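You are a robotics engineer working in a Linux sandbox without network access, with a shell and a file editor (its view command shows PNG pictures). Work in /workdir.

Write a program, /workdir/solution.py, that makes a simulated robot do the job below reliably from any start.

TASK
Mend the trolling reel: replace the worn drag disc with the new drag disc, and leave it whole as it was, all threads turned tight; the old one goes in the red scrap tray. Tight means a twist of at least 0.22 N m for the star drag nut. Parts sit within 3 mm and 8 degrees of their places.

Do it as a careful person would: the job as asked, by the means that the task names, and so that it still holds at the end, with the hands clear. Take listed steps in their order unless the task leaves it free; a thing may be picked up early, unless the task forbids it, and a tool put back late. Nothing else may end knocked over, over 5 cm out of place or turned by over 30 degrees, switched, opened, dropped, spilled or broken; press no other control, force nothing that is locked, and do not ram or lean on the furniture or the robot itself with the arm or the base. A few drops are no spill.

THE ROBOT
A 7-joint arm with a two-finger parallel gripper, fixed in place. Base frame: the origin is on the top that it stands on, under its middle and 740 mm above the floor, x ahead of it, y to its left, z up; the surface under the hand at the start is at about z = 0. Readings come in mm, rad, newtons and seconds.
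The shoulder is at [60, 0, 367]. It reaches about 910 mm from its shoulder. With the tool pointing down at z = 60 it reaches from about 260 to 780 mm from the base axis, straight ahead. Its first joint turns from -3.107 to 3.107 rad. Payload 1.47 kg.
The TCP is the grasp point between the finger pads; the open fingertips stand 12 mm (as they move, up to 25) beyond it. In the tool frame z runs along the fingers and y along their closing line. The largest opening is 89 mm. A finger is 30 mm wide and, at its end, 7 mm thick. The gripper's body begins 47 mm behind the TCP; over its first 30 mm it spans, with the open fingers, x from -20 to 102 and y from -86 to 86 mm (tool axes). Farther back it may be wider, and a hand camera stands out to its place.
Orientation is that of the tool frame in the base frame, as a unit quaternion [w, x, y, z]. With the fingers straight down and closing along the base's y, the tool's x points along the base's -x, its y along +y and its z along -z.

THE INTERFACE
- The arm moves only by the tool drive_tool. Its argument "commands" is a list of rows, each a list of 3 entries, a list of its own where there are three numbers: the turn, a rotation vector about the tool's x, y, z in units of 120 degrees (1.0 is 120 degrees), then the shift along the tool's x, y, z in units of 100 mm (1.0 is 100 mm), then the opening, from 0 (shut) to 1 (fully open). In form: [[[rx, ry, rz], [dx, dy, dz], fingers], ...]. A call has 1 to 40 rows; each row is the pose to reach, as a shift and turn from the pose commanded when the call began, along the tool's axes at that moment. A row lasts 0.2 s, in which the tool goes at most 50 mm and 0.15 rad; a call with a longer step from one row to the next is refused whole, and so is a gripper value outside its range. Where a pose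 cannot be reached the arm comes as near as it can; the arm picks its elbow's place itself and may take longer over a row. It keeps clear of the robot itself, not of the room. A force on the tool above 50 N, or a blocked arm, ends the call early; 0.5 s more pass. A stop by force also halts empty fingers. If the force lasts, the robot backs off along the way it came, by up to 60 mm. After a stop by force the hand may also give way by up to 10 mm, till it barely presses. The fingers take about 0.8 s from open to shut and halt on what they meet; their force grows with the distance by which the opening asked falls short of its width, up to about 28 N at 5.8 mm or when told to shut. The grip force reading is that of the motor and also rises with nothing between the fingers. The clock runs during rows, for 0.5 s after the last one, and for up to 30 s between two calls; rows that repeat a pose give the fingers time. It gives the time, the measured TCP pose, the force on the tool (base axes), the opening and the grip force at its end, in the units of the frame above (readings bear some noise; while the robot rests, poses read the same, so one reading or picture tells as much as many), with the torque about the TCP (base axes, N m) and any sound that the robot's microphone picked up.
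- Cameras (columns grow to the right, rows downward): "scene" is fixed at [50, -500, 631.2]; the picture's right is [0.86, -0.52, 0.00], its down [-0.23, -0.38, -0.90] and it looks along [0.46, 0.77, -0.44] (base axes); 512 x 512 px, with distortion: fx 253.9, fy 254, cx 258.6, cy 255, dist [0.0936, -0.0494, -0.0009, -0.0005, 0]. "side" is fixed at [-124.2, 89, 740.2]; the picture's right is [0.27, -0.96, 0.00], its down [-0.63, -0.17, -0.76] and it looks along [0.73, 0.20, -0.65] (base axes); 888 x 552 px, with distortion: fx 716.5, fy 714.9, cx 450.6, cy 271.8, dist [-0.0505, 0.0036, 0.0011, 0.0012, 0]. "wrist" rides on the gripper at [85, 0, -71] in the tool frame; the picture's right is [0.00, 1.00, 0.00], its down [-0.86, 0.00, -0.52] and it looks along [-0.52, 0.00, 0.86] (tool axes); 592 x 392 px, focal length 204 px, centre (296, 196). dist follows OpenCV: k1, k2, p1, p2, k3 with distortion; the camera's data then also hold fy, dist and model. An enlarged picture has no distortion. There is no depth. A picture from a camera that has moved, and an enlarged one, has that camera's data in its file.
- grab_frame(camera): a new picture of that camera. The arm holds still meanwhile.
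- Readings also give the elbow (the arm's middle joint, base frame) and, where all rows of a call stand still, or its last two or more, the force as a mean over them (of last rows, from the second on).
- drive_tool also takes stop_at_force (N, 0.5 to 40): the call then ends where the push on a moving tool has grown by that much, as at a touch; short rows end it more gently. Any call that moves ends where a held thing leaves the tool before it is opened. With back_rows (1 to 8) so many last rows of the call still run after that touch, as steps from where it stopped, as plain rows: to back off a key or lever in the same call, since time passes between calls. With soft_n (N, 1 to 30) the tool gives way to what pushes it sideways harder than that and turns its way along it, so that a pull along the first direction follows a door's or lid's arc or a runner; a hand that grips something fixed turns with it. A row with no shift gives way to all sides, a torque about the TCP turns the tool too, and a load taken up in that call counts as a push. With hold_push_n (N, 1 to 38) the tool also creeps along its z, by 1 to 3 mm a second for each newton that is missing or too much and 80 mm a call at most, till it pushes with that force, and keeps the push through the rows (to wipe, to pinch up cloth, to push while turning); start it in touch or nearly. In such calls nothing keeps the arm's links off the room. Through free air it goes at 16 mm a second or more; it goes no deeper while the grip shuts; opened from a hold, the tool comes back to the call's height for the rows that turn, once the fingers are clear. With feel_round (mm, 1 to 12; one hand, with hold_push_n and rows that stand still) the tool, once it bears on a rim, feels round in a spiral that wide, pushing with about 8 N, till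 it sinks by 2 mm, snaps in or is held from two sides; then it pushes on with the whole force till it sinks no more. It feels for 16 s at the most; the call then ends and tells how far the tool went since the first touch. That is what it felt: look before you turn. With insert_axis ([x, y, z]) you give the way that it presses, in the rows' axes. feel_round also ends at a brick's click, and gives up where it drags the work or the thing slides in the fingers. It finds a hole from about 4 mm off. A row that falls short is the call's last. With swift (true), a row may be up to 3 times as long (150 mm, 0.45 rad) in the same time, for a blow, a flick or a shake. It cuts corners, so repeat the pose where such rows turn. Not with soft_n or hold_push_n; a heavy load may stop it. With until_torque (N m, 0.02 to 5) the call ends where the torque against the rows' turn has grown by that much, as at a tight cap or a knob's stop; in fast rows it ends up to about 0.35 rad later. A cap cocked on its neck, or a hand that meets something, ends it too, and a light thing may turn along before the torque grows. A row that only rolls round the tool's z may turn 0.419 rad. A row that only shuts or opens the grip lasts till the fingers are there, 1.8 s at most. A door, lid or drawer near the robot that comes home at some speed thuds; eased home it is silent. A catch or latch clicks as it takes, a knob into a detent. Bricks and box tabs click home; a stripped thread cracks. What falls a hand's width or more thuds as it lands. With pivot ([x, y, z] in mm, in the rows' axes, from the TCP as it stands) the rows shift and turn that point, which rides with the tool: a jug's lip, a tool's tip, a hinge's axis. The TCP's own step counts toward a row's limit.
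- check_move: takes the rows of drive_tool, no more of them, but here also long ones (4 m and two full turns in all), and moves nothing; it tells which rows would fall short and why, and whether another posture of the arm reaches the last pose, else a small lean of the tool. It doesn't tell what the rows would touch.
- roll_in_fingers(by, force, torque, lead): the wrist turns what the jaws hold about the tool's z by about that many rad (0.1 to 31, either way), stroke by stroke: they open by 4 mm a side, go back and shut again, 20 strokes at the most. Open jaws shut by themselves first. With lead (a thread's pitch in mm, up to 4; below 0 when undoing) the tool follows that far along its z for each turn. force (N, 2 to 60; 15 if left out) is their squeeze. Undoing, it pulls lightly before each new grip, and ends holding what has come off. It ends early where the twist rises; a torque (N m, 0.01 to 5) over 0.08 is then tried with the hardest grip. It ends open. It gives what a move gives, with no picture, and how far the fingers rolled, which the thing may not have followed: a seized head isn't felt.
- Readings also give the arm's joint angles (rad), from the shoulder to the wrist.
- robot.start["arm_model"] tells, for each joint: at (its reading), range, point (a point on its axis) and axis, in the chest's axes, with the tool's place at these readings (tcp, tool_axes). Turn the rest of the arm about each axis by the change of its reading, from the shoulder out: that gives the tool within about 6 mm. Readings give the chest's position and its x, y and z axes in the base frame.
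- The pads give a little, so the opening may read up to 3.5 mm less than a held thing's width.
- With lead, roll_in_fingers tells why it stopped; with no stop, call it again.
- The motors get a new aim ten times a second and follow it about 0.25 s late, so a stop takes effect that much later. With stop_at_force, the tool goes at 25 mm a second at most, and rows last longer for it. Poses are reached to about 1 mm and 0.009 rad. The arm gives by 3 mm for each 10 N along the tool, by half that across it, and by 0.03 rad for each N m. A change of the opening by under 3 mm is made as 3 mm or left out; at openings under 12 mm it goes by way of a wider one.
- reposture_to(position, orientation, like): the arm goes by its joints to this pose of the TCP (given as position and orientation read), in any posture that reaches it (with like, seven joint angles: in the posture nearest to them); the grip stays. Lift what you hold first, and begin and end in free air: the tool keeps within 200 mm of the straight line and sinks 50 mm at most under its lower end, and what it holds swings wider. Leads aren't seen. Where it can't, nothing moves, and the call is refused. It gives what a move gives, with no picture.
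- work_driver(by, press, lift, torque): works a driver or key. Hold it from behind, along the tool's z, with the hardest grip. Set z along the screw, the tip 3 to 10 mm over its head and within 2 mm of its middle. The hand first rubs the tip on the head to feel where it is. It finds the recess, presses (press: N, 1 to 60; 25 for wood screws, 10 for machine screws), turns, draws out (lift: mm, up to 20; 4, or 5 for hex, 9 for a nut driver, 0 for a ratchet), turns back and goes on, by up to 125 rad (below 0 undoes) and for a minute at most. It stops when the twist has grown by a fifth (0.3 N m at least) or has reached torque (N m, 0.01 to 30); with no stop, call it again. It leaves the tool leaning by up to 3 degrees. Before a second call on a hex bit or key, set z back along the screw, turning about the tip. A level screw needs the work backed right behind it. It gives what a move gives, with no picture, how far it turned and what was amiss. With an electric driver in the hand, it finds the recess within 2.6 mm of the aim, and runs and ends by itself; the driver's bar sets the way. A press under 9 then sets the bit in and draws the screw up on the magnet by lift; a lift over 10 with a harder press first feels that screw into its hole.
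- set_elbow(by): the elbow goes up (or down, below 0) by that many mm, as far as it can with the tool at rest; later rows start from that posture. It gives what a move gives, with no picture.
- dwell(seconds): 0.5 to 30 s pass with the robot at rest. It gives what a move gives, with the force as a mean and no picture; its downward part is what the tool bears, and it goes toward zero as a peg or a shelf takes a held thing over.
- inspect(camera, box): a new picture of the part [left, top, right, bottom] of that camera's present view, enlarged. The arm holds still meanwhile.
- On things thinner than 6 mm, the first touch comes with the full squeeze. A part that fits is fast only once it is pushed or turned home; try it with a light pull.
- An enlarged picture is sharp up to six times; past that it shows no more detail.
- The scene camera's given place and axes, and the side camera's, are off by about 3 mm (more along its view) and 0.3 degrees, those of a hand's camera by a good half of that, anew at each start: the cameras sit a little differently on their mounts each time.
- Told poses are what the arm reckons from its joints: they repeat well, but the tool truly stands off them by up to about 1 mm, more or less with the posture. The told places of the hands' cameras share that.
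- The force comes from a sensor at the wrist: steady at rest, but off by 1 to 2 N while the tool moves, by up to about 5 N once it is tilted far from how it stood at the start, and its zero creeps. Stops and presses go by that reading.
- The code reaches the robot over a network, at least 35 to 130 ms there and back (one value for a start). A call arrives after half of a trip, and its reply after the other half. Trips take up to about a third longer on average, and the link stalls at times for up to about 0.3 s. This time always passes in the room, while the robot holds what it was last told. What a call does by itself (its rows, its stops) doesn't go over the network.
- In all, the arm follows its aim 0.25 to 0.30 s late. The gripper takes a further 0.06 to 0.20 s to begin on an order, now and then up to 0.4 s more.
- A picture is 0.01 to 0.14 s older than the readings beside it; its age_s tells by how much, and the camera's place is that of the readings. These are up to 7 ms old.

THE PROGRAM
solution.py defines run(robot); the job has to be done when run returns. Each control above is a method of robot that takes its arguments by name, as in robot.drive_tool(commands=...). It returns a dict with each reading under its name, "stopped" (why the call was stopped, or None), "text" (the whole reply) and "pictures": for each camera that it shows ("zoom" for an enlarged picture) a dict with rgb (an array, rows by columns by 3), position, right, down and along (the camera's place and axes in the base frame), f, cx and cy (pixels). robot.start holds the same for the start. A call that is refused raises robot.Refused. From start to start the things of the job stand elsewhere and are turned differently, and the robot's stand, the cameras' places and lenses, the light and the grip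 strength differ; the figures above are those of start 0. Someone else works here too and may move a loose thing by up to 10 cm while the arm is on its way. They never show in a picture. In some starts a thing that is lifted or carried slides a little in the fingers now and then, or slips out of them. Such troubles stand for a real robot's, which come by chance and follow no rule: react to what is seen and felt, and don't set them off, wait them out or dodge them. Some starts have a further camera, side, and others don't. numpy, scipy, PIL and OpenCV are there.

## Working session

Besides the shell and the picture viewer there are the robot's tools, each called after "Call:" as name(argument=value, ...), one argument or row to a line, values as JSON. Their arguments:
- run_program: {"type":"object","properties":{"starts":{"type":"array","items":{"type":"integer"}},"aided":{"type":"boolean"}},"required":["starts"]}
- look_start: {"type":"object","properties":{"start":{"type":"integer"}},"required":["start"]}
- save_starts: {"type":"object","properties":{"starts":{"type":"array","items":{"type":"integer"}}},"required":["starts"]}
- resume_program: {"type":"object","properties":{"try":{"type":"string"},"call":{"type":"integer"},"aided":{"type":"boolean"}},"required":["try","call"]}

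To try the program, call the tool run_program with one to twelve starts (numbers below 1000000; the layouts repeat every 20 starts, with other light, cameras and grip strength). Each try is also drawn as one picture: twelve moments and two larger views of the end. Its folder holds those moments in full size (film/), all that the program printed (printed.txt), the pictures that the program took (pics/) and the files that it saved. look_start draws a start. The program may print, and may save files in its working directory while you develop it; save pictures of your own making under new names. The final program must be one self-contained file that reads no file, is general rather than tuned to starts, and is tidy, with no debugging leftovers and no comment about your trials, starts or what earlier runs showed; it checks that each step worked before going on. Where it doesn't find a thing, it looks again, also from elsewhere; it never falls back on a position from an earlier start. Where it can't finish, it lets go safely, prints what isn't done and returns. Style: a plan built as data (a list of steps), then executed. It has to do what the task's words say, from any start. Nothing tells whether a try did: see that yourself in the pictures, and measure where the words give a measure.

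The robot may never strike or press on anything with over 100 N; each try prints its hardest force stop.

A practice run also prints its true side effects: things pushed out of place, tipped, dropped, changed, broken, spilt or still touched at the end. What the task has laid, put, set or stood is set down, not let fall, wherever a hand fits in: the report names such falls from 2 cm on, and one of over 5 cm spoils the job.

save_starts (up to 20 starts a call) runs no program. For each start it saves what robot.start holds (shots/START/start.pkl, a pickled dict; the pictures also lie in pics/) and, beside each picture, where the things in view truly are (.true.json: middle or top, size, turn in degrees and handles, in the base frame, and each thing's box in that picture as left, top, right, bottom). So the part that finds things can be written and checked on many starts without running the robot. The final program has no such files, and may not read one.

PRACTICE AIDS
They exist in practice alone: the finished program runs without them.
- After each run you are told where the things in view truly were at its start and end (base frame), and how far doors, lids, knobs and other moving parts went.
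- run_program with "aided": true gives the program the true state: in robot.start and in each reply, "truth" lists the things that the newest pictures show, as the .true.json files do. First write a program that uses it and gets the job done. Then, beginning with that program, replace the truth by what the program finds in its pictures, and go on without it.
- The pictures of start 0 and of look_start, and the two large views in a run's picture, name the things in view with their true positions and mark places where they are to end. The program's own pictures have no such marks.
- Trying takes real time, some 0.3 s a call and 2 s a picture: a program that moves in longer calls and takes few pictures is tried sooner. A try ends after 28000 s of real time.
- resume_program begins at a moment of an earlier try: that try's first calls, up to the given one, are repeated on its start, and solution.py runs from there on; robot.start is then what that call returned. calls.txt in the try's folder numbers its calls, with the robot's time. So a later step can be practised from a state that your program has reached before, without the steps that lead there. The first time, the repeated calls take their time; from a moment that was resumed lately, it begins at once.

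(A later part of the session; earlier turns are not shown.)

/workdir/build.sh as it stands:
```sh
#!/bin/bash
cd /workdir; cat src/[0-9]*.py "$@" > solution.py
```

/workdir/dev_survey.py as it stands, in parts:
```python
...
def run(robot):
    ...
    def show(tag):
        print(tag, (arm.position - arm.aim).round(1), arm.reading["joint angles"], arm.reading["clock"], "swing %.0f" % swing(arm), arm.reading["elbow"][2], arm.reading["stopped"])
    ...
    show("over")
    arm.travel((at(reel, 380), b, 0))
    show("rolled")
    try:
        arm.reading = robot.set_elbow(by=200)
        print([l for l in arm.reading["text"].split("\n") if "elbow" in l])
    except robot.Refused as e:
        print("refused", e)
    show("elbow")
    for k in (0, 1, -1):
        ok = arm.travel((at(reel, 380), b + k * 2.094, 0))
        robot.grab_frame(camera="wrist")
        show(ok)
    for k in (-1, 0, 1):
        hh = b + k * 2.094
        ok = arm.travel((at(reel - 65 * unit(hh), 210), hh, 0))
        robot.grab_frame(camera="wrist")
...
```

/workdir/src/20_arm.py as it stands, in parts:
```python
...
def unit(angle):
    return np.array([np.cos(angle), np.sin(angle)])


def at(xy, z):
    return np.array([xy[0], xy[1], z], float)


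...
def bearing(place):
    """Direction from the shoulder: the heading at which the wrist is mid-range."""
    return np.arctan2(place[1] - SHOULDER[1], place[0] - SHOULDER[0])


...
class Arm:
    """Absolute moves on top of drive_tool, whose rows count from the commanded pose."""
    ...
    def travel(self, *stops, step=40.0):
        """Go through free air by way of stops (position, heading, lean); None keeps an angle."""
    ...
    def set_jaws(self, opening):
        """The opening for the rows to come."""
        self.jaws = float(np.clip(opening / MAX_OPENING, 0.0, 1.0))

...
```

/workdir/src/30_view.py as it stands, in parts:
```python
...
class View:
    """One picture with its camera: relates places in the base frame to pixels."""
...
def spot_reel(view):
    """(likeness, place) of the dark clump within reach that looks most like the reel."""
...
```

Call:
run_program(
  starts=[4,14,19,137,6,18],
)

```text
start 4: the program ran to its end; ended at 37 s after 17 calls; force stops 0; side effects: none; picture: runs/016_start4/film.png
truly, at the start (base frame, mm): new drag disc middle [511.0, 120.0, 17.0], turned -12.0 degrees; reel spool middle [330.0, 185.0, 63.0], turned 0.0 degrees; pressure ring middle [330.0, 185.0, 82.0], turned 0.0 degrees; spacer sleeve middle [330.0, 185.0, 93.0], turned 0.0 degrees; star drag nut middle [330.0, 185.0, 107.0], turned 0.0 degrees; spindle cap middle [330.0, 185.0, 127.0], turned 0.0 degrees; red scrap tray inside top [663.0, 278.0, 4.0], turned 15.0 degrees; peg stand middle [511.0, 120.0, 12.0], turned -12.0 degrees
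truly, at the end (base frame, mm): new drag disc middle [511.0, 120.0, 17.0], turned -12.0 degrees; reel spool middle [330.0, 185.0, 63.0], turned 0.0 degrees; pressure ring middle [330.0, 185.0, 82.0], turned 0.0 degrees; spacer sleeve middle [330.0, 185.0, 93.0], turned 0.0 degrees; star drag nut middle [330.0, 185.0, 107.0], turned 0.0 degrees; spindle cap middle [330.0, 185.0, 127.0], turned 0.0 degrees; red scrap tray inside top [663.0, 278.0, 4.0], turned 15.0 degrees; peg stand middle [511.0, 120.0, 12.0], turned -12.0 degrees; leaflet middle [365.0, 473.0, 133.0], turned -1.0 degrees; red scrap tray middle [663.0, 278.0, 11.0], turned 15.0 degrees
start [0. 0. 0.] [-1.667, -0.908, 1.192, 2.217, 0.831, 1.433, 2.321] 0.0 swing 221 562.9 None
over [-0.1  0.1  0.1] [-1.138, -1.457, 0.841, 2.243, 0.974, 2.039, 0.974] 6.5 swing 276 435.0 None
rolled [-0.2  0.  -0.1] [-1.126, -1.449, 0.843, 2.248, 0.97, 2.025, -1.019] 10.8 swing 278 436.9 None
['elbow: [-28.0, 276.0, 436.9]']
elbow [-0.1  0.  -0.1] [-1.126, -1.449, 0.843, 2.248, 0.97, 2.025, -1.018] 11.7 swing 278 436.9 None
True [-0.1  0.  -0.1] [-1.126, -1.449, 0.843, 2.248, 0.97, 2.025, -1.018] 12.8 swing 278 436.9 None
True [-0.4 -0.1  0. ] [-1.126, -1.447, 0.843, 2.248, 0.969, 2.026, -3.063] 16.9 swing 277 438.1 None
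True [ 0.2 -0.1  0. ] [-1.485, -1.775, 0.658, 2.194, 1.117, 2.412, 0.887] 25.3 swing 242 348.1 None
True [0. 0. 0.] [-1.038, -2.007, 1.145, 2.435, 1.553, 2.169, 1.288] 27.3 swing 258 263.1 None
False [0. 0. 0.] [-1.018, -2.019, 1.148, 2.484, 1.534, 2.175, 0.956] 28.6 swing 261 259.0 None
True [ 0.4  0.6 -0.1] [-1.052, -1.084, 1.37, 2.48, 1.117, 1.309, -3.06] 36.6 swing 257 513.0 None

start 14: the program ran to its end; ended at 35 s after 16 calls; force stops 0; side effects: none; picture: runs/016_start14/film.png
truly, at the start (base frame, mm): new drag disc middle [551.0, -446.0, 17.0], turned -33.0 degrees; reel spool middle [435.0, -315.0, 63.0], turned -45.0 degrees; pressure ring middle [435.0, -315.0, 82.0], turned -45.0 degrees; spacer sleeve middle [435.0, -315.0, 93.0], turned -45.0 degrees; star drag nut middle [435.0, -315.0, 107.0], turned -45.0 degrees; spindle cap middle [435.0, -315.0, 127.0], turned -45.0 degrees; red scrap tray inside top [435.0, -517.0, 4.0], turned -78.0 degrees; leaflet middle [517.0, -77.0, 133.0], turned -39.0 degrees
truly, at the end (base frame, mm): new drag disc middle [551.0, -446.0, 17.0], turned -33.0 degrees; reel spool middle [435.0, -315.0, 63.0], turned -45.0 degrees; pressure ring middle [435.0, -315.0, 82.0], turned -45.0 degrees; spacer sleeve middle [435.0, -315.0, 93.0], turned -45.0 degrees; star drag nut middle [435.0, -315.0, 107.0], turned -45.0 degrees; spindle cap middle [435.0, -315.0, 127.0], turned -45.0 degrees; red scrap tray inside top [435.0, -517.0, 4.0], turned -78.0 degrees; red scrap tray middle [435.0, -517.0, 11.0], turned -78.0 degrees; peg stand middle [551.0, -446.0, 12.0], turned -33.0 degrees; leaflet middle [517.0, -77.0, 133.0], turned -39.0 degrees
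start [0. 0. 0.] [1.541, -0.695, -1.25, 2.049, -0.665, 1.396, -2.627] 0.0 swing -175 603.2 None
over [-0.8 -0.5 -0.1] [1.119, -0.478, -1.56, 1.801, -0.485, 1.372, -1.639] 6.0 swing -117 628.0 None
rolled [-0.3  0.3 -0.2] [1.244, -0.159, -1.864, 1.826, -0.157, 1.271, 0.119] 10.0 swing -39 654.0 None
['elbow: [87.9, -74.1, 654.0]']
elbow [-0.2  0.4 -0.3] [1.244, -0.159, -1.864, 1.826, -0.157, 1.271, 0.117] 10.9 swing -39 654.0 None
True [-0.2  0.4 -0.3] [1.244, -0.159, -1.864, 1.826, -0.157, 1.271, 0.117] 11.9 swing -39 654.0 None
True [-0.1  0.  -0.2] [1.127, -0.52, -1.539, 1.796, -0.531, 1.393, -1.698] 16.1 swing -126 622.0 None
True [0.1 0.1 0.2] [1.424, -0.105, -2.075, 1.824, -0.096, 1.267, 2.171] 24.4 swing -24 656.0 None
True [-0.1 -0.  -0.3] [1.754, -0.503, -2.257, 1.943, -0.485, 0.925, 2.534] 26.2 swing -94 607.9 None
True [ 0.1 -0.2  0.1] [0.988, -0.559, -1.627, 2.314, -0.719, 0.932, 0.529] 30.5 swing -151 614.0 None
True [-0.1  0.2  0.2] [1.234, -1.023, -1.709, 1.878, -1.066, 1.299, -1.539] 34.7 swing -204 513.9 None

start 19: the program ran to its end; ended at 36 s after 16 calls; force stops 0; side effects: none; picture: runs/016_start19/film.png
truly, at the start (base frame, mm): new drag disc middle [425.0, 168.0, 17.0], turned 36.0 degrees; reel spool middle [280.0, 235.0, 63.0], turned 0.0 degrees; pressure ring middle [280.0, 235.0, 82.0], turned 0.0 degrees; spacer sleeve middle [280.0, 235.0, 93.0], turned 0.0 degrees; star drag nut middle [280.0, 235.0, 107.0], turned 0.0 degrees; spindle cap middle [280.0, 235.0, 127.0], turned 0.0 degrees; red scrap tray inside top [644.0, 207.0, 4.0], turned -3.0 degrees; peg stand middle [425.0, 168.0, 12.0], turned 36.0 degrees
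truly, at the end (base frame, mm): new drag disc middle [425.0, 168.0, 17.0], turned 36.0 degrees; reel spool middle [280.0, 235.0, 63.0], turned 0.0 degrees; pressure ring middle [280.0, 235.0, 82.0], turned 0.0 degrees; spacer sleeve middle [280.0, 235.0, 93.0], turned 0.0 degrees; star drag nut middle [280.0, 235.0, 107.0], turned 0.0 degrees; spindle cap middle [280.0, 235.0, 127.0], turned 0.0 degrees; red scrap tray inside top [644.0, 207.0, 4.0], turned -3.0 degrees; peg stand middle [425.0, 168.0, 12.0], turned 36.0 degrees; leaflet middle [341.0, 455.0, 133.0], turned -1.0 degrees; red scrap tray middle [644.0, 207.0, 11.0], turned -3.0 degrees
start [0. 0. 0.] [-1.759, -0.939, 1.169, 2.189, 0.841, 1.485, 2.234] 0.0 swing 225 557.1 None
over [-0.7  0.   0. ] [0.073, -0.661, 0.579, 2.365, 0.351, 1.368, 1.651] 7.2 swing 120 624.9 None
rolled [ 0.2  0.2 -0.5] [0.527, -0.548, 0.241, 2.379, 0.126, 1.3, -0.126] 11.2 swing 44 644.2 None
['elbow: [-41.0, -44.0, 644.2]']
elbow [ 0.2  0.2 -0.2] [0.525, -0.548, 0.241, 2.379, 0.126, 1.3, -0.124] 12.1 swing 44 644.2 None
True [ 0.2  0.2 -0.3] [0.525, -0.548, 0.241, 2.379, 0.126, 1.3, -0.124] 13.1 swing 44 644.2 None
True [ 0.1 -0.2  0.7] [0.958, -0.538, -0.11, 2.381, -0.058, 1.293, -2.035] 17.4 swing -20 645.0 None
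True [ 0.1 -0.3  0.3] [0.033, -0.677, 0.606, 2.363, 0.374, 1.375, 1.723] 25.7 swing 128 622.0 None
True [-0.7 -0.  -0.6] [-0.054, -0.333, 1.051, 2.587, 0.422, 0.771, 1.93] 27.6 swing 84 651.9 None
True [-0.1 -0.1 -0.1] [0.506, -0.609, 0.36, 2.92, 0.284, 0.82, -0.211] 31.9 swing 57 635.1 None
True [ 0.1  0.2 -0.2] [0.714, -0.171, -0.049, 2.597, -0.014, 0.719, -2.238] 36.2 swing -3 665.0 None

start 137: the program ran to its end; ended at 34 s after 16 calls; force stops 0; side effects: none; picture: runs/016_start137/film.png
truly, at the start (base frame, mm): new drag disc middle [518.0, 211.0, 17.0], turned 4.0 degrees; reel spool middle [330.0, 285.0, 63.0], turned 0.0 degrees; pressure ring middle [330.0, 285.0, 82.0], turned 0.0 degrees; spacer sleeve middle [330.0, 285.0, 93.0], turned 0.0 degrees; star drag nut middle [330.0, 285.0, 107.0], turned 0.0 degrees; spindle cap middle [330.0, 285.0, 127.0], turned 0.0 degrees; red scrap tray inside top [639.0, 233.0, 4.0], turned -8.0 degrees; peg stand middle [518.0, 211.0, 12.0], turned 4.0 degrees
truly, at the end (base frame, mm): new drag disc middle [518.0, 211.0, 17.0], turned 4.0 degrees; reel spool middle [330.0, 285.0, 63.0], turned 0.0 degrees; pressure ring middle [330.0, 285.0, 82.0], turned 0.0 degrees; spacer sleeve middle [330.0, 285.0, 93.0], turned 0.0 degrees; star drag nut middle [330.0, 285.0, 107.0], turned 0.0 degrees; spindle cap middle [330.0, 285.0, 127.0], turned 0.0 degrees; red scrap tray inside top [639.0, 233.0, 4.0], turned -8.0 degrees; peg stand middle [518.0, 211.0, 12.0], turned 4.0 degrees; leaflet middle [423.0, 511.0, 133.0], turned -13.0 degrees; red scrap tray middle [639.0, 233.0, 11.0], turned -8.0 degrees
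start [0. 0. 0.] [1.443, -0.902, -1.164, 2.147, -0.81, 1.494, -2.581] 0.0 swing -219 565.0 None
over [-0.6  0.2 -0.3] [1.742, -0.419, -0.784, 2.169, -0.304, 1.293, -1.731] 4.9 swing -90 650.1 None
rolled [-0.1  0.1 -0.4] [1.374, -0.325, -0.487, 2.178, -0.155, 1.255, 0.138] 9.1 swing -46 659.9 None
['elbow: [74.1, -53.9, 659.2]']
elbow [-0.1  0.1 -0.2] [1.375, -0.325, -0.487, 2.178, -0.155, 1.255, 0.138] 10.0 swing -47 659.2 None
True [-0.1  0.1 -0.3] [1.375, -0.325, -0.487, 2.178, -0.155, 1.255, 0.138] 11.0 swing -47 659.2 None
True [-0.1 -0.1 -0.1] [1.745, -0.422, -0.789, 2.168, -0.307, 1.295, -1.822] 15.2 swing -92 649.1 None
True [ 0.2 -0.5 -0.1] [1.056, -0.293, -0.209, 2.183, -0.065, 1.244, 2.149] 23.5 swing -19 662.1 None
True [-0.2 -0.1  0.1] [1.073, 0.044, -0.122, 2.358, 0.005, 0.738, 2.22] 25.3 swing 1 657.1 None
True [0.1 0.  0.1] [1.171, -0.3, -0.365, 2.7, -0.161, 0.73, 0.122] 29.5 swing -31 661.2 None
True [ 0.4 -0.3  0.4] [1.248, 0.054, -0.564, 2.353, 0.047, 0.744, -2.264] 33.8 swing 8 657.1 None

start 6: the program ran to its end; ended at 34 s after 16 calls; force stops 0; side effects: none; picture: runs/016_start6/film.png
truly, at the start (base frame, mm): new drag disc middle [184.0, 627.0, 17.0], turned 58.0 degrees; reel spool middle [102.0, 506.0, 63.0], turned 45.0 degrees; pressure ring middle [102.0, 506.0, 82.0], turned 45.0 degrees; spacer sleeve middle [102.0, 506.0, 93.0], turned 45.0 degrees; star drag nut middle [102.0, 506.0, 107.0], turned 45.0 degrees; spindle cap middle [102.0, 506.0, 127.0], turned 45.0 degrees; red scrap tray inside top [344.0, 558.0, 4.0], turned 38.0 degrees
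truly, at the end (base frame, mm): new drag disc middle [184.0, 627.0, 17.0], turned 58.0 degrees; reel spool middle [102.0, 506.0, 63.0], turned 45.0 degrees; pressure ring middle [102.0, 506.0, 82.0], turned 45.0 degrees; spacer sleeve middle [102.0, 506.0, 93.0], turned 45.0 degrees; star drag nut middle [102.0, 506.0, 107.0], turned 45.0 degrees; spindle cap middle [102.0, 506.0, 127.0], turned 45.0 degrees; red scrap tray inside top [344.0, 558.0, 4.0], turned 38.0 degrees; peg stand middle [184.0, 627.0, 12.0], turned 58.0 degrees; red scrap tray middle [344.0, 558.0, 11.0], turned 38.0 degrees; leaflet middle [-112.0, 633.0, 133.0], turned 56.0 degrees
start [0. 0. 0.] [0.621, -0.157, 0.117, 1.948, 0.019, 1.349, -2.41] 0.0 swing 5 665.3 None
over [ 0.2  0.3 -0.1] [0.972, 0.113, 0.546, 1.773, -0.059, 1.272, -1.957] 4.3 swing -14 653.0 None
rolled [ 0.4  0.2 -0.1] [1.042, 0.106, 0.471, 1.775, -0.051, 1.271, 0.038] 8.4 swing -13 652.9 None
['elbow: [79.1, 79.1, 652.9]']
elbow [ 0.4  0.2 -0.2] [1.042, 0.106, 0.473, 1.775, -0.051, 1.271, 0.038] 9.4 swing -13 652.9 None
True [ 0.4  0.2 -0.1] [1.042, 0.106, 0.473, 1.775, -0.051, 1.271, 0.038] 10.4 swing -13 652.9 None
True [-0.2  0.1  0.2] [0.92, 0.115, 0.604, 1.773, -0.066, 1.272, -2.04] 14.8 swing -16 652.9 None
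True [ 0.2  0.3 -0.1] [1.079, 0.106, 0.433, 1.773, -0.045, 1.271, 2.128] 23.4 swing -11 653.1 None
True [-0.  -0.  -0.1] [1.281, 0.393, 0.342, 1.906, -0.169, 0.869, 2.313] 25.4 swing -32 619.1 None
True [ 0.5 -0.3  0.3] [0.862, 0.094, 0.63, 2.316, -0.084, 0.747, 0.063] 29.7 swing -16 655.0 None
True [-0.4 -0.   0.4] [0.675, 0.513, 0.806, 1.885, -0.457, 0.941, -1.89] 34.1 swing -86 604.1 None

start 18: the program ran to its end; ended at 34 s after 16 calls; force stops 0; side effects: none; picture: runs/016_start18/film.png
truly, at the start (base frame, mm): new drag disc middle [567.0, 274.0, 17.0], turned 8.0 degrees; reel spool middle [380.0, 285.0, 63.0], turned 0.0 degrees; pressure ring middle [380.0, 285.0, 82.0], turned 0.0 degrees; spacer sleeve middle [380.0, 285.0, 93.0], turned 0.0 degrees; star drag nut middle [380.0, 285.0, 107.0], turned 0.0 degrees; spindle cap middle [380.0, 285.0, 127.0], turned 0.0 degrees; red scrap tray inside top [702.0, 189.0, 4.0], turned 29.0 degrees
truly, at the end (base frame, mm): new drag disc middle [567.0, 274.0, 17.0], turned 8.0 degrees; reel spool middle [380.0, 285.0, 63.0], turned 0.0 degrees; pressure ring middle [380.0, 285.0, 82.0], turned 0.0 degrees; spacer sleeve middle [380.0, 285.0, 93.0], turned 0.0 degrees; star drag nut middle [380.0, 285.0, 107.0], turned 0.0 degrees; spindle cap middle [380.0, 285.0, 127.0], turned 0.0 degrees; red scrap tray inside top [702.0, 189.0, 4.0], turned 29.0 degrees; peg stand middle [567.0, 274.0, 12.0], turned 8.0 degrees; leaflet middle [354.0, 538.0, 133.0], turned 4.0 degrees; red scrap tray middle [702.0, 189.0, 11.0], turned 29.0 degrees
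start [0. 0. 0.] [1.265, -0.784, -0.794, 2.344, -0.534, 1.429, -2.416] 0.0 swing -176 600.7 None
over [ 0.1  0.1 -0.1] [1.496, -0.218, -0.709, 2.061, -0.147, 1.255, -1.878] 3.9 swing -41 662.0 None
rolled [ 0.2  0.  -0.3] [1.265, -0.192, -0.503, 2.068, -0.096, 1.241, 0.08] 8.1 swing -27 663.0 None
['elbow: [81.2, -17.9, 663.0]']
elbow [ 0.3 -0.2 -0.3] [1.265, -0.192, -0.504, 2.068, -0.096, 1.241, 0.079] 9.1 swing -27 663.0 None
True [ 0.3 -0.1 -0.3] [1.265, -0.192, -0.504, 2.068, -0.096, 1.241, 0.079] 10.1 swing -27 663.0 None
True [0.2 0.1 0. ] [1.522, -0.227, -0.733, 2.063, -0.155, 1.253, -1.96] 14.4 swing -45 661.0 None
True [ 0.2 -0.1  0.1] [1.089, -0.176, -0.34, 2.066, -0.066, 1.243, 2.152] 22.9 swing -18 664.0 None
True [-0.2 -0.5 -0.1] [1.098, 0.15, -0.258, 2.229, 0.049, 0.768, 2.182] 24.8 swing 11 649.0 None
True [0.1 0.2 0.4] [1.089, -0.171, -0.374, 2.583, -0.091, 0.721, 0.065] 29.2 swing -19 664.1 None
True [-0.   0.3  0.3] [0.974, 0.159, -0.38, 2.222, 0.087, 0.777, -2.279] 33.5 swing 16 648.9 None
```

```bash
cd /workdir; python3 - <<'E'
s=open('dev_survey.py').read()
a=s.index('    try:\n'); b=s.index('    show("elbow")')
s=s[:a]+'''    std=('clock','position','orientation','wrist_force','ft_torque','width','grip_force','joint angles','chest')
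    try:
        arm.reading = robot.set_elbow(by=40)
        print([l for l in arm.reading["text"].split("\\n") if not l.startswith(std)])
    except robot.Refused as e:
        print("refused", e)
    show("set_elbow")
    try:
        j = arm.reading["joint angles"]
        arm.reading = robot.reposture_to(position=arm.reading["position"], orientation=arm.reading["orientation"], like=[b, 0, 0, j[3], 0, 1.3, 0])
        print([l for l in arm.reading["text"].split("\\n") if not l.startswith(std)])
    except robot.Refused as e:
        print("refused", e)
'''+s[b:]
open('dev_survey.py','w').write(s)
E
./build.sh dev_survey.py
```

```text
(no output)
```

Call:
run_program(
  starts=[4,14,137],
)

```text
start 4: the program ran to its end; ended at 40 s after 17 calls; force stops 0; side effects: none; picture: runs/017_start4/film.png
truly, at the start (base frame, mm): new drag disc middle [511.0, 120.0, 17.0], turned -12.0 degrees; reel spool middle [330.0, 185.0, 63.0], turned 0.0 degrees; pressure ring middle [330.0, 185.0, 82.0], turned 0.0 degrees; spacer sleeve middle [330.0, 185.0, 93.0], turned 0.0 degrees; star drag nut middle [330.0, 185.0, 107.0], turned 0.0 degrees; spindle cap middle [330.0, 185.0, 127.0], turned 0.0 degrees; red scrap tray inside top [663.0, 278.0, 4.0], turned 15.0 degrees; peg stand middle [511.0, 120.0, 12.0], turned -12.0 degrees
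truly, at the end (base frame, mm): new drag disc middle [511.0, 120.0, 17.0], turned -12.0 degrees; reel spool middle [330.0, 185.0, 63.0], turned 0.0 degrees; pressure ring middle [330.0, 185.0, 82.0], turned 0.0 degrees; spacer sleeve middle [330.0, 185.0, 93.0], turned 0.0 degrees; star drag nut middle [330.0, 185.0, 107.0], turned 0.0 degrees; spindle cap middle [330.0, 185.0, 127.0], turned 0.0 degrees; red scrap tray inside top [663.0, 278.0, 4.0], turned 15.0 degrees; peg stand middle [511.0, 120.0, 12.0], turned -12.0 degrees; leaflet middle [365.0, 473.0, 133.0], turned -1.0 degrees; red scrap tray middle [663.0, 278.0, 11.0], turned 15.0 degrees
start [0. 0. 0.] [-1.667, -0.908, 1.192, 2.217, 0.831, 1.433, 2.321] 0.0 swing 221 562.9 None
over [-0.1  0.1 -0.2] [-1.136, -1.464, 0.84, 2.246, 0.977, 2.037, 0.97] 6.6 swing 277 433.0 None
rolled [-0.1  0.   0. ] [-1.122, -1.443, 0.846, 2.246, 0.967, 2.021, -1.019] 10.7 swing 277 438.9 None
['elbow: [-29.0, 275.0, 438.9]', 'out of reach, approached as far as the arm can: row 1']
set_elbow [-0.1  0.   0. ] [-1.122, -1.445, 0.845, 2.246, 0.967, 2.021, -1.018] 11.6 swing 277 438.9 None
['elbow: [-20.0, -53.8, 649.1]']
elbow [-0.1  0.  -0.1] [0.597, -0.508, 0.0, 2.363, 0.003, 1.293, -0.005] 15.0 swing 1 649.1 None
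True [-0.1  0.   0. ] [0.595, -0.513, 0.005, 2.368, 0.0, 1.288, -0.002] 16.0 swing 1 648.0 None
True [ 0.1 -0.1 -0.1] [1.025, -0.552, -0.342, 2.365, -0.185, 1.306, -1.918] 20.4 swing -62 642.1 None
True [-0.1  0.1 -0.1] [0.157, -0.557, 0.356, 2.365, 0.192, 1.307, 1.906] 28.8 swing 64 642.1 None
True [-0.6  0.4 -0.1] [0.152, -0.192, 0.613, 2.583, 0.168, 0.721, 2.121] 30.8 swing 33 662.9 None
True [-0.5  0.1 -0.2] [0.51, -0.56, 0.105, 2.911, 0.079, 0.789, -0.054] 35.1 swing 15 642.9 None
True [-0.2 -0.2 -0.2] [0.771, -0.162, -0.332, 2.58, -0.08, 0.724, -2.187] 39.4 swing -16 664.0 None

start 14: the program ran to its end; ended at 38 s after 17 calls; force stops 0; side effects: none; picture: runs/017_start14/film.png
truly, at the start (base frame, mm): new drag disc middle [551.0, -446.0, 17.0], turned -33.0 degrees; reel spool middle [435.0, -315.0, 63.0], turned -45.0 degrees; pressure ring middle [435.0, -315.0, 82.0], turned -45.0 degrees; spacer sleeve middle [435.0, -315.0, 93.0], turned -45.0 degrees; star drag nut middle [435.0, -315.0, 107.0], turned -45.0 degrees; spindle cap middle [435.0, -315.0, 127.0], turned -45.0 degrees; red scrap tray inside top [435.0, -517.0, 4.0], turned -78.0 degrees; leaflet middle [517.0, -77.0, 133.0], turned -39.0 degrees
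truly, at the end (base frame, mm): new drag disc middle [551.0, -446.0, 17.0], turned -33.0 degrees; reel spool middle [435.0, -315.0, 63.0], turned -45.0 degrees; pressure ring middle [435.0, -315.0, 82.0], turned -45.0 degrees; spacer sleeve middle [435.0, -315.0, 93.0], turned -45.0 degrees; star drag nut middle [435.0, -315.0, 107.0], turned -45.0 degrees; spindle cap middle [435.0, -315.0, 127.0], turned -45.0 degrees; red scrap tray inside top [435.0, -517.0, 4.0], turned -78.0 degrees; red scrap tray middle [435.0, -517.0, 11.0], turned -78.0 degrees; peg stand middle [551.0, -446.0, 12.0], turned -33.0 degrees; leaflet middle [517.0, -77.0, 133.0], turned -39.0 degrees
start [0. 0. 0.] [1.541, -0.695, -1.25, 2.049, -0.665, 1.396, -2.627] 0.0 swing -175 603.2 None
over [-0.5 -0.1  0.1] [1.122, -0.492, -1.553, 1.798, -0.499, 1.381, -1.63] 5.9 swing -120 626.0 None
rolled [-0.1  0.1 -0.1] [1.279, -0.15, -1.904, 1.822, -0.15, 1.272, 0.115] 10.1 swing -37 653.9 None
['elbow: [90.1, -73.0, 653.9]', 'out of reach, approached as far as the arm can: row 1']
set_elbow [-0.1 -0.2 -0.4] [1.279, -0.152, -1.904, 1.824, -0.15, 1.272, 0.113] 11.0 swing -37 653.9 None
['elbow: [111.0, -42.1, 657.0]']
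elbow [-0.3  0.1  0.1] [-0.654, 0.049, -0.042, 1.833, -0.002, 1.255, 0.002] 13.9 swing 0 657.0 None
True [-0.4 -0.1 -0.1] [-0.654, 0.056, -0.045, 1.824, 0.002, 1.265, -0.002] 14.9 swing 0 657.0 None
True [-0.4 -0.4 -0.2] [-0.672, 0.051, -0.026, 1.831, 0.0, 1.255, -2.094] 19.2 swing 0 657.0 None
True [ 0.1  0.1 -0.6] [-0.532, 0.056, -0.168, 1.826, 0.01, 1.262, 2.087] 27.4 swing 2 657.0 None
True [-0.3 -0.  -0.5] [-0.567, 0.337, -0.024, 1.96, 0.012, 0.845, 2.19] 29.3 swing 2 626.0 None
True [-0.  -0.5  0.4] [-0.782, 0.042, 0.084, 2.358, -0.005, 0.74, 0.003] 33.5 swing -1 658.0 None
True [ 0.2 -0.2  0.1] [-1.035, 0.347, 0.251, 1.958, -0.119, 0.85, -2.119] 37.8 swing -21 624.9 None

start 137: the program ran to its end; ended at 35 s after 17 calls; force stops 0; side effects: none; picture: runs/017_start137/film.png
truly, at the start (base frame, mm): new drag disc middle [518.0, 211.0, 17.0], turned 4.0 degrees; reel spool middle [330.0, 285.0, 63.0], turned 0.0 degrees; pressure ring middle [330.0, 285.0, 82.0], turned 0.0 degrees; spacer sleeve middle [330.0, 285.0, 93.0], turned 0.0 degrees; star drag nut middle [330.0, 285.0, 107.0], turned 0.0 degrees; spindle cap middle [330.0, 285.0, 127.0], turned 0.0 degrees; red scrap tray inside top [639.0, 233.0, 4.0], turned -8.0 degrees; peg stand middle [518.0, 211.0, 12.0], turned 4.0 degrees
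truly, at the end (base frame, mm): new drag disc middle [518.0, 211.0, 17.0], turned 4.0 degrees; reel spool middle [330.0, 285.0, 63.0], turned 0.0 degrees; pressure ring middle [330.0, 285.0, 82.0], turned 0.0 degrees; spacer sleeve middle [330.0, 285.0, 93.0], turned 0.0 degrees; star drag nut middle [330.0, 285.0, 107.0], turned 0.0 degrees; spindle cap middle [330.0, 285.0, 127.0], turned 0.0 degrees; red scrap tray inside top [639.0, 233.0, 4.0], turned -8.0 degrees; peg stand middle [518.0, 211.0, 12.0], turned 4.0 degrees; leaflet middle [423.0, 511.0, 133.0], turned -13.0 degrees; red scrap tray middle [639.0, 233.0, 11.0], turned -8.0 degrees
start [0. 0. 0.] [1.443, -0.902, -1.164, 2.147, -0.81, 1.494, -2.581] 0.0 swing -219 565.0 None
over [-0.5  0.2 -0.1] [1.745, -0.421, -0.785, 2.168, -0.307, 1.297, -1.73] 4.8 swing -90 650.1 None
rolled [ 0.  -0.1 -0.1] [1.375, -0.325, -0.489, 2.176, -0.155, 1.258, 0.14] 9.0 swing -47 659.9 None
['elbow: [75.0, -53.0, 659.9]', 'out of reach, approached as far as the arm can: row 1']
set_elbow [0.  0.  0.1] [1.375, -0.325, -0.489, 2.176, -0.155, 1.258, 0.138] 9.9 swing -47 659.9 None
['elbow: [38.0, -22.0, 663.0]']
elbow [ 0.1  0.3 -0.2] [0.803, -0.283, 0.014, 2.18, 0.009, 1.243, -0.005] 11.3 swing 1 663.0 None
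True [ 0.1  0.1 -0.1] [0.805, -0.283, 0.01, 2.18, 0.007, 1.243, -0.005] 12.3 swing 1 663.0 None
True [-0.1  0.1 -0.5] [1.021, -0.284, -0.178, 2.176, -0.051, 1.248, -2.046] 16.6 swing -16 662.8 None
True [-0.3  0.2  0.1] [0.539, -0.297, 0.246, 2.182, 0.08, 1.244, 2.028] 24.8 swing 22 662.0 None
True [-0.5 -0.1  0.2] [0.574, 0.045, 0.377, 2.361, -0.017, 0.735, 2.241] 26.6 swing -4 658.0 None
True [ 0.1 -0.3  0.1] [0.654, -0.288, 0.169, 2.704, 0.075, 0.724, -0.056] 30.9 swing 14 663.0 None
True [-0.1  0.3 -0.1] [0.693, 0.051, -0.003, 2.349, 0.0, 0.749, -2.225] 35.1 swing 0 656.9 None
```

```bash
cd /workdir; cat > dev_survey.py <<'E'


def run(robot):
    arm = Arm(robot)
    views = [View(p, k == "wrist") for k, p in robot.start["pictures"].items() if k != "side"]
    score, reel = max((spot_reel(v) for v in views), key=lambda s: s[0])
    b = bearing(reel)
    rel = np.clip(arm.heading - bearing(arm.position), -2, 2)
    arm.set_jaws(89)
    arm.travel((at(arm.position, 380), None, 0), (at(reel, 380), b + rel, 0), (at(reel, 380), b, 0))
    j = arm.reading["joint angles"]
    arm.reading = robot.reposture_to(position=arm.reading["position"], orientation=arm.reading["orientation"], like=[b, 0, 0, j[3], 0, 1.3, 0])
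    out = []
    for k in (0, 1, -1):
        ok = arm.travel((at(reel, 380), b + k * 2.094, 0))
        out.append(robot.grab_frame(camera="wrist"))
    for k in (-1, 0, 1):
        hh = b + k * 2.094
        ok = arm.travel((at(reel - 65 * unit(hh), 210), hh, 0))
        out.append(robot.grab_frame(camera="wrist"))
    import pickle
    pickle.dump(dict(start=dict(robot.start), reel=reel, shots=[dict(o) for o in out]), open("survey.pkl", "wb"))
E
./build.sh dev_survey.py
```

```text
(no output)
```

Call:
run_program(
  starts=[20,21,22,23,24,25,26,27,28,29],
  aided=true,
)

```text
start 20: the program ran to its end; ended at 33 s after 15 calls; force stops 0; side effects: none; picture: runs/018_start20/film.png
truly, at the start (base frame, mm): new drag disc middle [502.0, 216.0, 17.0], turned -30.0 degrees; reel spool middle [380.0, 285.0, 63.0], turned 0.0 degrees; pressure ring middle [380.0, 285.0, 82.0], turned 0.0 degrees; spacer sleeve middle [380.0, 285.0, 93.0], turned 0.0 degrees; star drag nut middle [380.0, 285.0, 107.0], turned 0.0 degrees; spindle cap middle [380.0, 285.0, 127.0], turned 0.0 degrees; red scrap tray inside top [692.0, 269.0, 4.0], turned -23.0 degrees; peg stand middle [502.0, 216.0, 12.0], turned -30.0 degrees; leaflet middle [480.0, 503.0, 133.0], turned -16.0 degrees
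truly, at the end (base frame, mm): new drag disc middle [502.0, 216.0, 17.0], turned -30.0 degrees; reel spool middle [380.0, 285.0, 63.0], turned 0.0 degrees; pressure ring middle [380.0, 285.0, 82.0], turned 0.0 degrees; spacer sleeve middle [380.0, 285.0, 93.0], turned 0.0 degrees; star drag nut middle [380.0, 285.0, 107.0], turned 0.0 degrees; spindle cap middle [380.0, 285.0, 127.0], turned 0.0 degrees; red scrap tray inside top [692.0, 269.0, 4.0], turned -23.0 degrees; peg stand middle [502.0, 216.0, 12.0], turned -30.0 degrees; leaflet middle [480.0, 503.0, 133.0], turned -16.0 degrees; red scrap tray middle [692.0, 269.0, 11.0], turned -23.0 degrees

start 21: the program ran to its end; ended at 33 s after 15 calls; force stops 0; side effects: none; picture: runs/018_start21/film.png
truly, at the start (base frame, mm): new drag disc middle [536.0, 239.0, 17.0], turned 3.0 degrees; reel spool middle [330.0, 285.0, 63.0], turned 0.0 degrees; pressure ring middle [330.0, 285.0, 82.0], turned 0.0 degrees; spacer sleeve middle [330.0, 285.0, 93.0], turned 0.0 degrees; star drag nut middle [330.0, 285.0, 107.0], turned 0.0 degrees; spindle cap middle [330.0, 285.0, 127.0], turned 0.0 degrees; red scrap tray inside top [667.0, 361.0, 4.0], turned -3.0 degrees; peg stand middle [536.0, 239.0, 12.0], turned 3.0 degrees
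truly, at the end (base frame, mm): new drag disc middle [536.0, 239.0, 17.0], turned 3.0 degrees; reel spool middle [330.0, 285.0, 63.0], turned 0.0 degrees; pressure ring middle [330.0, 285.0, 82.0], turned 0.0 degrees; spacer sleeve middle [330.0, 285.0, 93.0], turned 0.0 degrees; star drag nut middle [330.0, 285.0, 107.0], turned 0.0 degrees; spindle cap middle [330.0, 285.0, 127.0], turned 0.0 degrees; red scrap tray inside top [667.0, 361.0, 4.0], turned -3.0 degrees; peg stand middle [536.0, 239.0, 12.0], turned 3.0 degrees; leaflet middle [352.0, 507.0, 133.0], turned 1.0 degrees; red scrap tray middle [667.0, 361.0, 11.0], turned -3.0 degrees

start 22: the program ran to its end; ended at 33 s after 16 calls; force stops 0; side effects: none; picture: runs/018_start22/film.png
truly, at the start (base frame, mm): new drag disc middle [274.0, -542.0, 17.0], turned -85.0 degrees; reel spool middle [285.0, -330.0, 63.0], turned -90.0 degrees; pressure ring middle [285.0, -330.0, 82.0], turned -90.0 degrees; spacer sleeve middle [285.0, -330.0, 93.0], turned -90.0 degrees; star drag nut middle [285.0, -330.0, 107.0], turned -90.0 degrees; spindle cap middle [285.0, -330.0, 127.0], turned -90.0 degrees; red scrap tray inside top [214.0, -694.0, 4.0], turned -76.0 degrees
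truly, at the end (base frame, mm): new drag disc middle [274.0, -542.0, 17.0], turned -85.0 degrees; reel spool middle [285.0, -330.0, 63.0], turned -90.0 degrees; pressure ring middle [285.0, -330.0, 82.0], turned -90.0 degrees; spacer sleeve middle [285.0, -330.0, 93.0], turned -90.0 degrees; star drag nut middle [285.0, -330.0, 107.0], turned -90.0 degrees; spindle cap middle [285.0, -330.0, 127.0], turned -90.0 degrees; red scrap tray inside top [214.0, -694.0, 4.0], turned -76.0 degrees; peg stand middle [274.0, -542.0, 12.0], turned -85.0 degrees; leaflet middle [507.0, -312.0, 133.0], turned -79.0 degrees; red scrap tray middle [214.0, -694.0, 11.0], turned -76.0 degrees

start 23: the program ran to its end; ended at 32 s after 15 calls; force stops 0; side effects: none; picture: runs/018_start23/film.png
truly, at the start (base frame, mm): new drag disc middle [230.0, -495.0, 17.0], turned -106.0 degrees; reel spool middle [285.0, -330.0, 63.0], turned -90.0 degrees; pressure ring middle [285.0, -330.0, 82.0], turned -90.0 degrees; spacer sleeve middle [285.0, -330.0, 93.0], turned -90.0 degrees; star drag nut middle [285.0, -330.0, 107.0], turned -90.0 degrees; spindle cap middle [285.0, -330.0, 127.0], turned -90.0 degrees; red scrap tray inside top [267.0, -669.0, 4.0], turned -69.0 degrees; peg stand middle [230.0, -495.0, 12.0], turned -106.0 degrees
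truly, at the end (base frame, mm): new drag disc middle [230.0, -495.0, 17.0], turned -106.0 degrees; reel spool middle [285.0, -330.0, 63.0], turned -90.0 degrees; pressure ring middle [285.0, -330.0, 82.0], turned -90.0 degrees; spacer sleeve middle [285.0, -330.0, 93.0], turned -90.0 degrees; star drag nut middle [285.0, -330.0, 107.0], turned -90.0 degrees; spindle cap middle [285.0, -330.0, 127.0], turned -90.0 degrees; red scrap tray inside top [267.0, -669.0, 4.0], turned -69.0 degrees; peg stand middle [230.0, -495.0, 12.0], turned -106.0 degrees; leaflet middle [543.0, -305.0, 133.0], turned -93.0 degrees; red scrap tray middle [267.0, -669.0, 11.0], turned -69.0 degrees

start 24: the program ran to its end; ended at 34 s after 16 calls; force stops 0; side effects: none; picture: runs/018_start24/film.png
truly, at the start (base frame, mm): new drag disc middle [511.0, 120.0, 17.0], turned -12.0 degrees; reel spool middle [330.0, 185.0, 63.0], turned 0.0 degrees; pressure ring middle [330.0, 185.0, 82.0], turned 0.0 degrees; spacer sleeve middle [330.0, 185.0, 93.0], turned 0.0 degrees; star drag nut middle [330.0, 185.0, 107.0], turned 0.0 degrees; spindle cap middle [330.0, 185.0, 127.0], turned 0.0 degrees; red scrap tray inside top [663.0, 278.0, 4.0], turned 15.0 degrees; peg stand middle [511.0, 120.0, 12.0], turned -12.0 degrees; leaflet middle [365.0, 473.0, 133.0], turned -1.0 degrees
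truly, at the end (base frame, mm): new drag disc middle [511.0, 120.0, 17.0], turned -12.0 degrees; reel spool middle [330.0, 185.0, 63.0], turned 0.0 degrees; pressure ring middle [330.0, 185.0, 82.0], turned 0.0 degrees; spacer sleeve middle [330.0, 185.0, 93.0], turned 0.0 degrees; star drag nut middle [330.0, 185.0, 107.0], turned 0.0 degrees; spindle cap middle [330.0, 185.0, 127.0], turned 0.0 degrees; red scrap tray inside top [663.0, 278.0, 4.0], turned 15.0 degrees; peg stand middle [511.0, 120.0, 12.0], turned -12.0 degrees; leaflet middle [365.0, 473.0, 133.0], turned -1.0 degrees; red scrap tray middle [663.0, 278.0, 11.0], turned 15.0 degrees

start 25: the program ran to its end; ended at 35 s after 16 calls; force stops 0; side effects: none; picture: runs/018_start25/film.png
truly, at the start (base frame, mm): new drag disc middle [558.0, 307.0, 17.0], turned -8.0 degrees; reel spool middle [380.0, 285.0, 63.0], turned 0.0 degrees; pressure ring middle [380.0, 285.0, 82.0], turned 0.0 degrees; spacer sleeve middle [380.0, 285.0, 93.0], turned 0.0 degrees; star drag nut middle [380.0, 285.0, 107.0], turned 0.0 degrees; spindle cap middle [380.0, 285.0, 127.0], turned 0.0 degrees; red scrap tray inside top [561.0, 131.0, 4.0], turned 27.0 degrees; red scrap tray middle [561.0, 131.0, 11.0], turned 27.0 degrees; peg stand middle [558.0, 307.0, 12.0], turned -8.0 degrees
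truly, at the end (base frame, mm): new drag disc middle [558.0, 307.0, 17.0], turned -8.0 degrees; reel spool middle [380.0, 285.0, 63.0], turned 0.0 degrees; pressure ring middle [380.0, 285.0, 82.0], turned 0.0 degrees; spacer sleeve middle [380.0, 285.0, 93.0], turned 0.0 degrees; star drag nut middle [380.0, 285.0, 107.0], turned 0.0 degrees; spindle cap middle [380.0, 285.0, 127.0], turned 0.0 degrees; red scrap tray inside top [561.0, 131.0, 4.0], turned 27.0 degrees; peg stand middle [558.0, 307.0, 12.0], turned -8.0 degrees; red scrap tray middle [561.0, 131.0, 11.0], turned 27.0 degrees; leaflet middle [447.0, 506.0, 133.0], turned -7.0 degrees

start 26: the program ran to its end; ended at 34 s after 16 calls; force stops 0; side effects: none; picture: runs/018_start26/film.png
truly, at the start (base frame, mm): new drag disc middle [184.0, 627.0, 17.0], turned 58.0 degrees; reel spool middle [102.0, 506.0, 63.0], turned 45.0 degrees; pressure ring middle [102.0, 506.0, 82.0], turned 45.0 degrees; spacer sleeve middle [102.0, 506.0, 93.0], turned 45.0 degrees; star drag nut middle [102.0, 506.0, 107.0], turned 45.0 degrees; spindle cap middle [102.0, 506.0, 127.0], turned 45.0 degrees; red scrap tray inside top [344.0, 558.0, 4.0], turned 38.0 degrees
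truly, at the end (base frame, mm): new drag disc middle [184.0, 627.0, 17.0], turned 58.0 degrees; reel spool middle [102.0, 506.0, 63.0], turned 45.0 degrees; pressure ring middle [102.0, 506.0, 82.0], turned 45.0 degrees; spacer sleeve middle [102.0, 506.0, 93.0], turned 45.0 degrees; star drag nut middle [102.0, 506.0, 107.0], turned 45.0 degrees; spindle cap middle [102.0, 506.0, 127.0], turned 45.0 degrees; red scrap tray inside top [344.0, 558.0, 4.0], turned 38.0 degrees; peg stand middle [184.0, 627.0, 12.0], turned 58.0 degrees; red scrap tray middle [344.0, 558.0, 11.0], turned 38.0 degrees; leaflet middle [-112.0, 633.0, 133.0], turned 56.0 degrees

start 27: the program ran to its end; ended at 33 s after 16 calls; force stops 0; side effects: none; picture: runs/018_start27/film.png
truly, at the start (base frame, mm): new drag disc middle [502.0, 336.0, 17.0], turned -18.0 degrees; reel spool middle [330.0, 285.0, 63.0], turned 0.0 degrees; pressure ring middle [330.0, 285.0, 82.0], turned 0.0 degrees; spacer sleeve middle [330.0, 285.0, 93.0], turned 0.0 degrees; star drag nut middle [330.0, 285.0, 107.0], turned 0.0 degrees; spindle cap middle [330.0, 285.0, 127.0], turned 0.0 degrees; red scrap tray inside top [695.0, 225.0, 4.0], turned 14.0 degrees; leaflet middle [263.0, 551.0, 133.0], turned 6.0 degrees
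truly, at the end (base frame, mm): new drag disc middle [502.0, 336.0, 17.0], turned -18.0 degrees; reel spool middle [330.0, 285.0, 63.0], turned 0.0 degrees; pressure ring middle [330.0, 285.0, 82.0], turned 0.0 degrees; spacer sleeve middle [330.0, 285.0, 93.0], turned 0.0 degrees; star drag nut middle [330.0, 285.0, 107.0], turned 0.0 degrees; spindle cap middle [330.0, 285.0, 127.0], turned 0.0 degrees; red scrap tray inside top [695.0, 225.0, 4.0], turned 14.0 degrees; peg stand middle [502.0, 336.0, 12.0], turned -18.0 degrees; leaflet middle [263.0, 551.0, 133.0], turned 6.0 degrees; red scrap tray middle [695.0, 225.0, 11.0], turned 14.0 degrees

start 28: the program ran to its end; ended at 35 s after 16 calls; force stops 0; side effects: none; picture: runs/018_start28/film.png
truly, at the start (base frame, mm): new drag disc middle [499.0, 121.0, 17.0], turned 32.0 degrees; reel spool middle [330.0, 185.0, 63.0], turned 0.0 degrees; pressure ring middle [330.0, 185.0, 82.0], turned 0.0 degrees; spacer sleeve middle [330.0, 185.0, 93.0], turned 0.0 degrees; star drag nut middle [330.0, 185.0, 107.0], turned 0.0 degrees; spindle cap middle [330.0, 185.0, 127.0], turned 0.0 degrees; red scrap tray inside top [674.0, 105.0, 4.0], turned 8.0 degrees
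truly, at the end (base frame, mm): new drag disc middle [499.0, 121.0, 17.0], turned 32.0 degrees; reel spool middle [330.0, 185.0, 63.0], turned 0.0 degrees; pressure ring middle [330.0, 185.0, 82.0], turned 0.0 degrees; spacer sleeve middle [330.0, 185.0, 93.0], turned 0.0 degrees; star drag nut middle [330.0, 185.0, 107.0], turned 0.0 degrees; spindle cap middle [330.0, 185.0, 127.0], turned 0.0 degrees; red scrap tray inside top [674.0, 105.0, 4.0], turned 8.0 degrees; peg stand middle [499.0, 121.0, 12.0], turned 32.0 degrees; leaflet middle [405.0, 458.0, 133.0], turned 2.0 degrees; red scrap tray middle [674.0, 105.0, 11.0], turned 8.0 degrees

start 29: the program ran to its end; ended at 36 s after 16 calls; force stops 0; side effects: none; picture: runs/018_start29/film.png
truly, at the start (base frame, mm): new drag disc middle [499.0, 171.0, 17.0], turned 12.0 degrees; reel spool middle [330.0, 235.0, 63.0], turned 0.0 degrees; pressure ring middle [330.0, 235.0, 82.0], turned 0.0 degrees; spacer sleeve middle [330.0, 235.0, 93.0], turned 0.0 degrees; star drag nut middle [330.0, 235.0, 107.0], turned 0.0 degrees; spindle cap middle [330.0, 235.0, 127.0], turned 0.0 degrees; red scrap tray inside top [705.0, 286.0, 4.0], turned 9.0 degrees; peg stand middle [499.0, 171.0, 12.0], turned 12.0 degrees
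truly, at the end (base frame, mm): new drag disc middle [499.0, 171.0, 17.0], turned 12.0 degrees; reel spool middle [330.0, 235.0, 63.0], turned 0.0 degrees; pressure ring middle [330.0, 235.0, 82.0], turned 0.0 degrees; spacer sleeve middle [330.0, 235.0, 93.0], turned 0.0 degrees; star drag nut middle [330.0, 235.0, 107.0], turned 0.0 degrees; spindle cap middle [330.0, 235.0, 127.0], turned 0.0 degrees; red scrap tray inside top [705.0, 286.0, 4.0], turned 9.0 degrees; peg stand middle [499.0, 171.0, 12.0], turned 12.0 degrees; leaflet middle [459.0, 490.0, 133.0], turned -5.0 degrees; red scrap tray middle [705.0, 286.0, 11.0], turned 9.0 degrees
```

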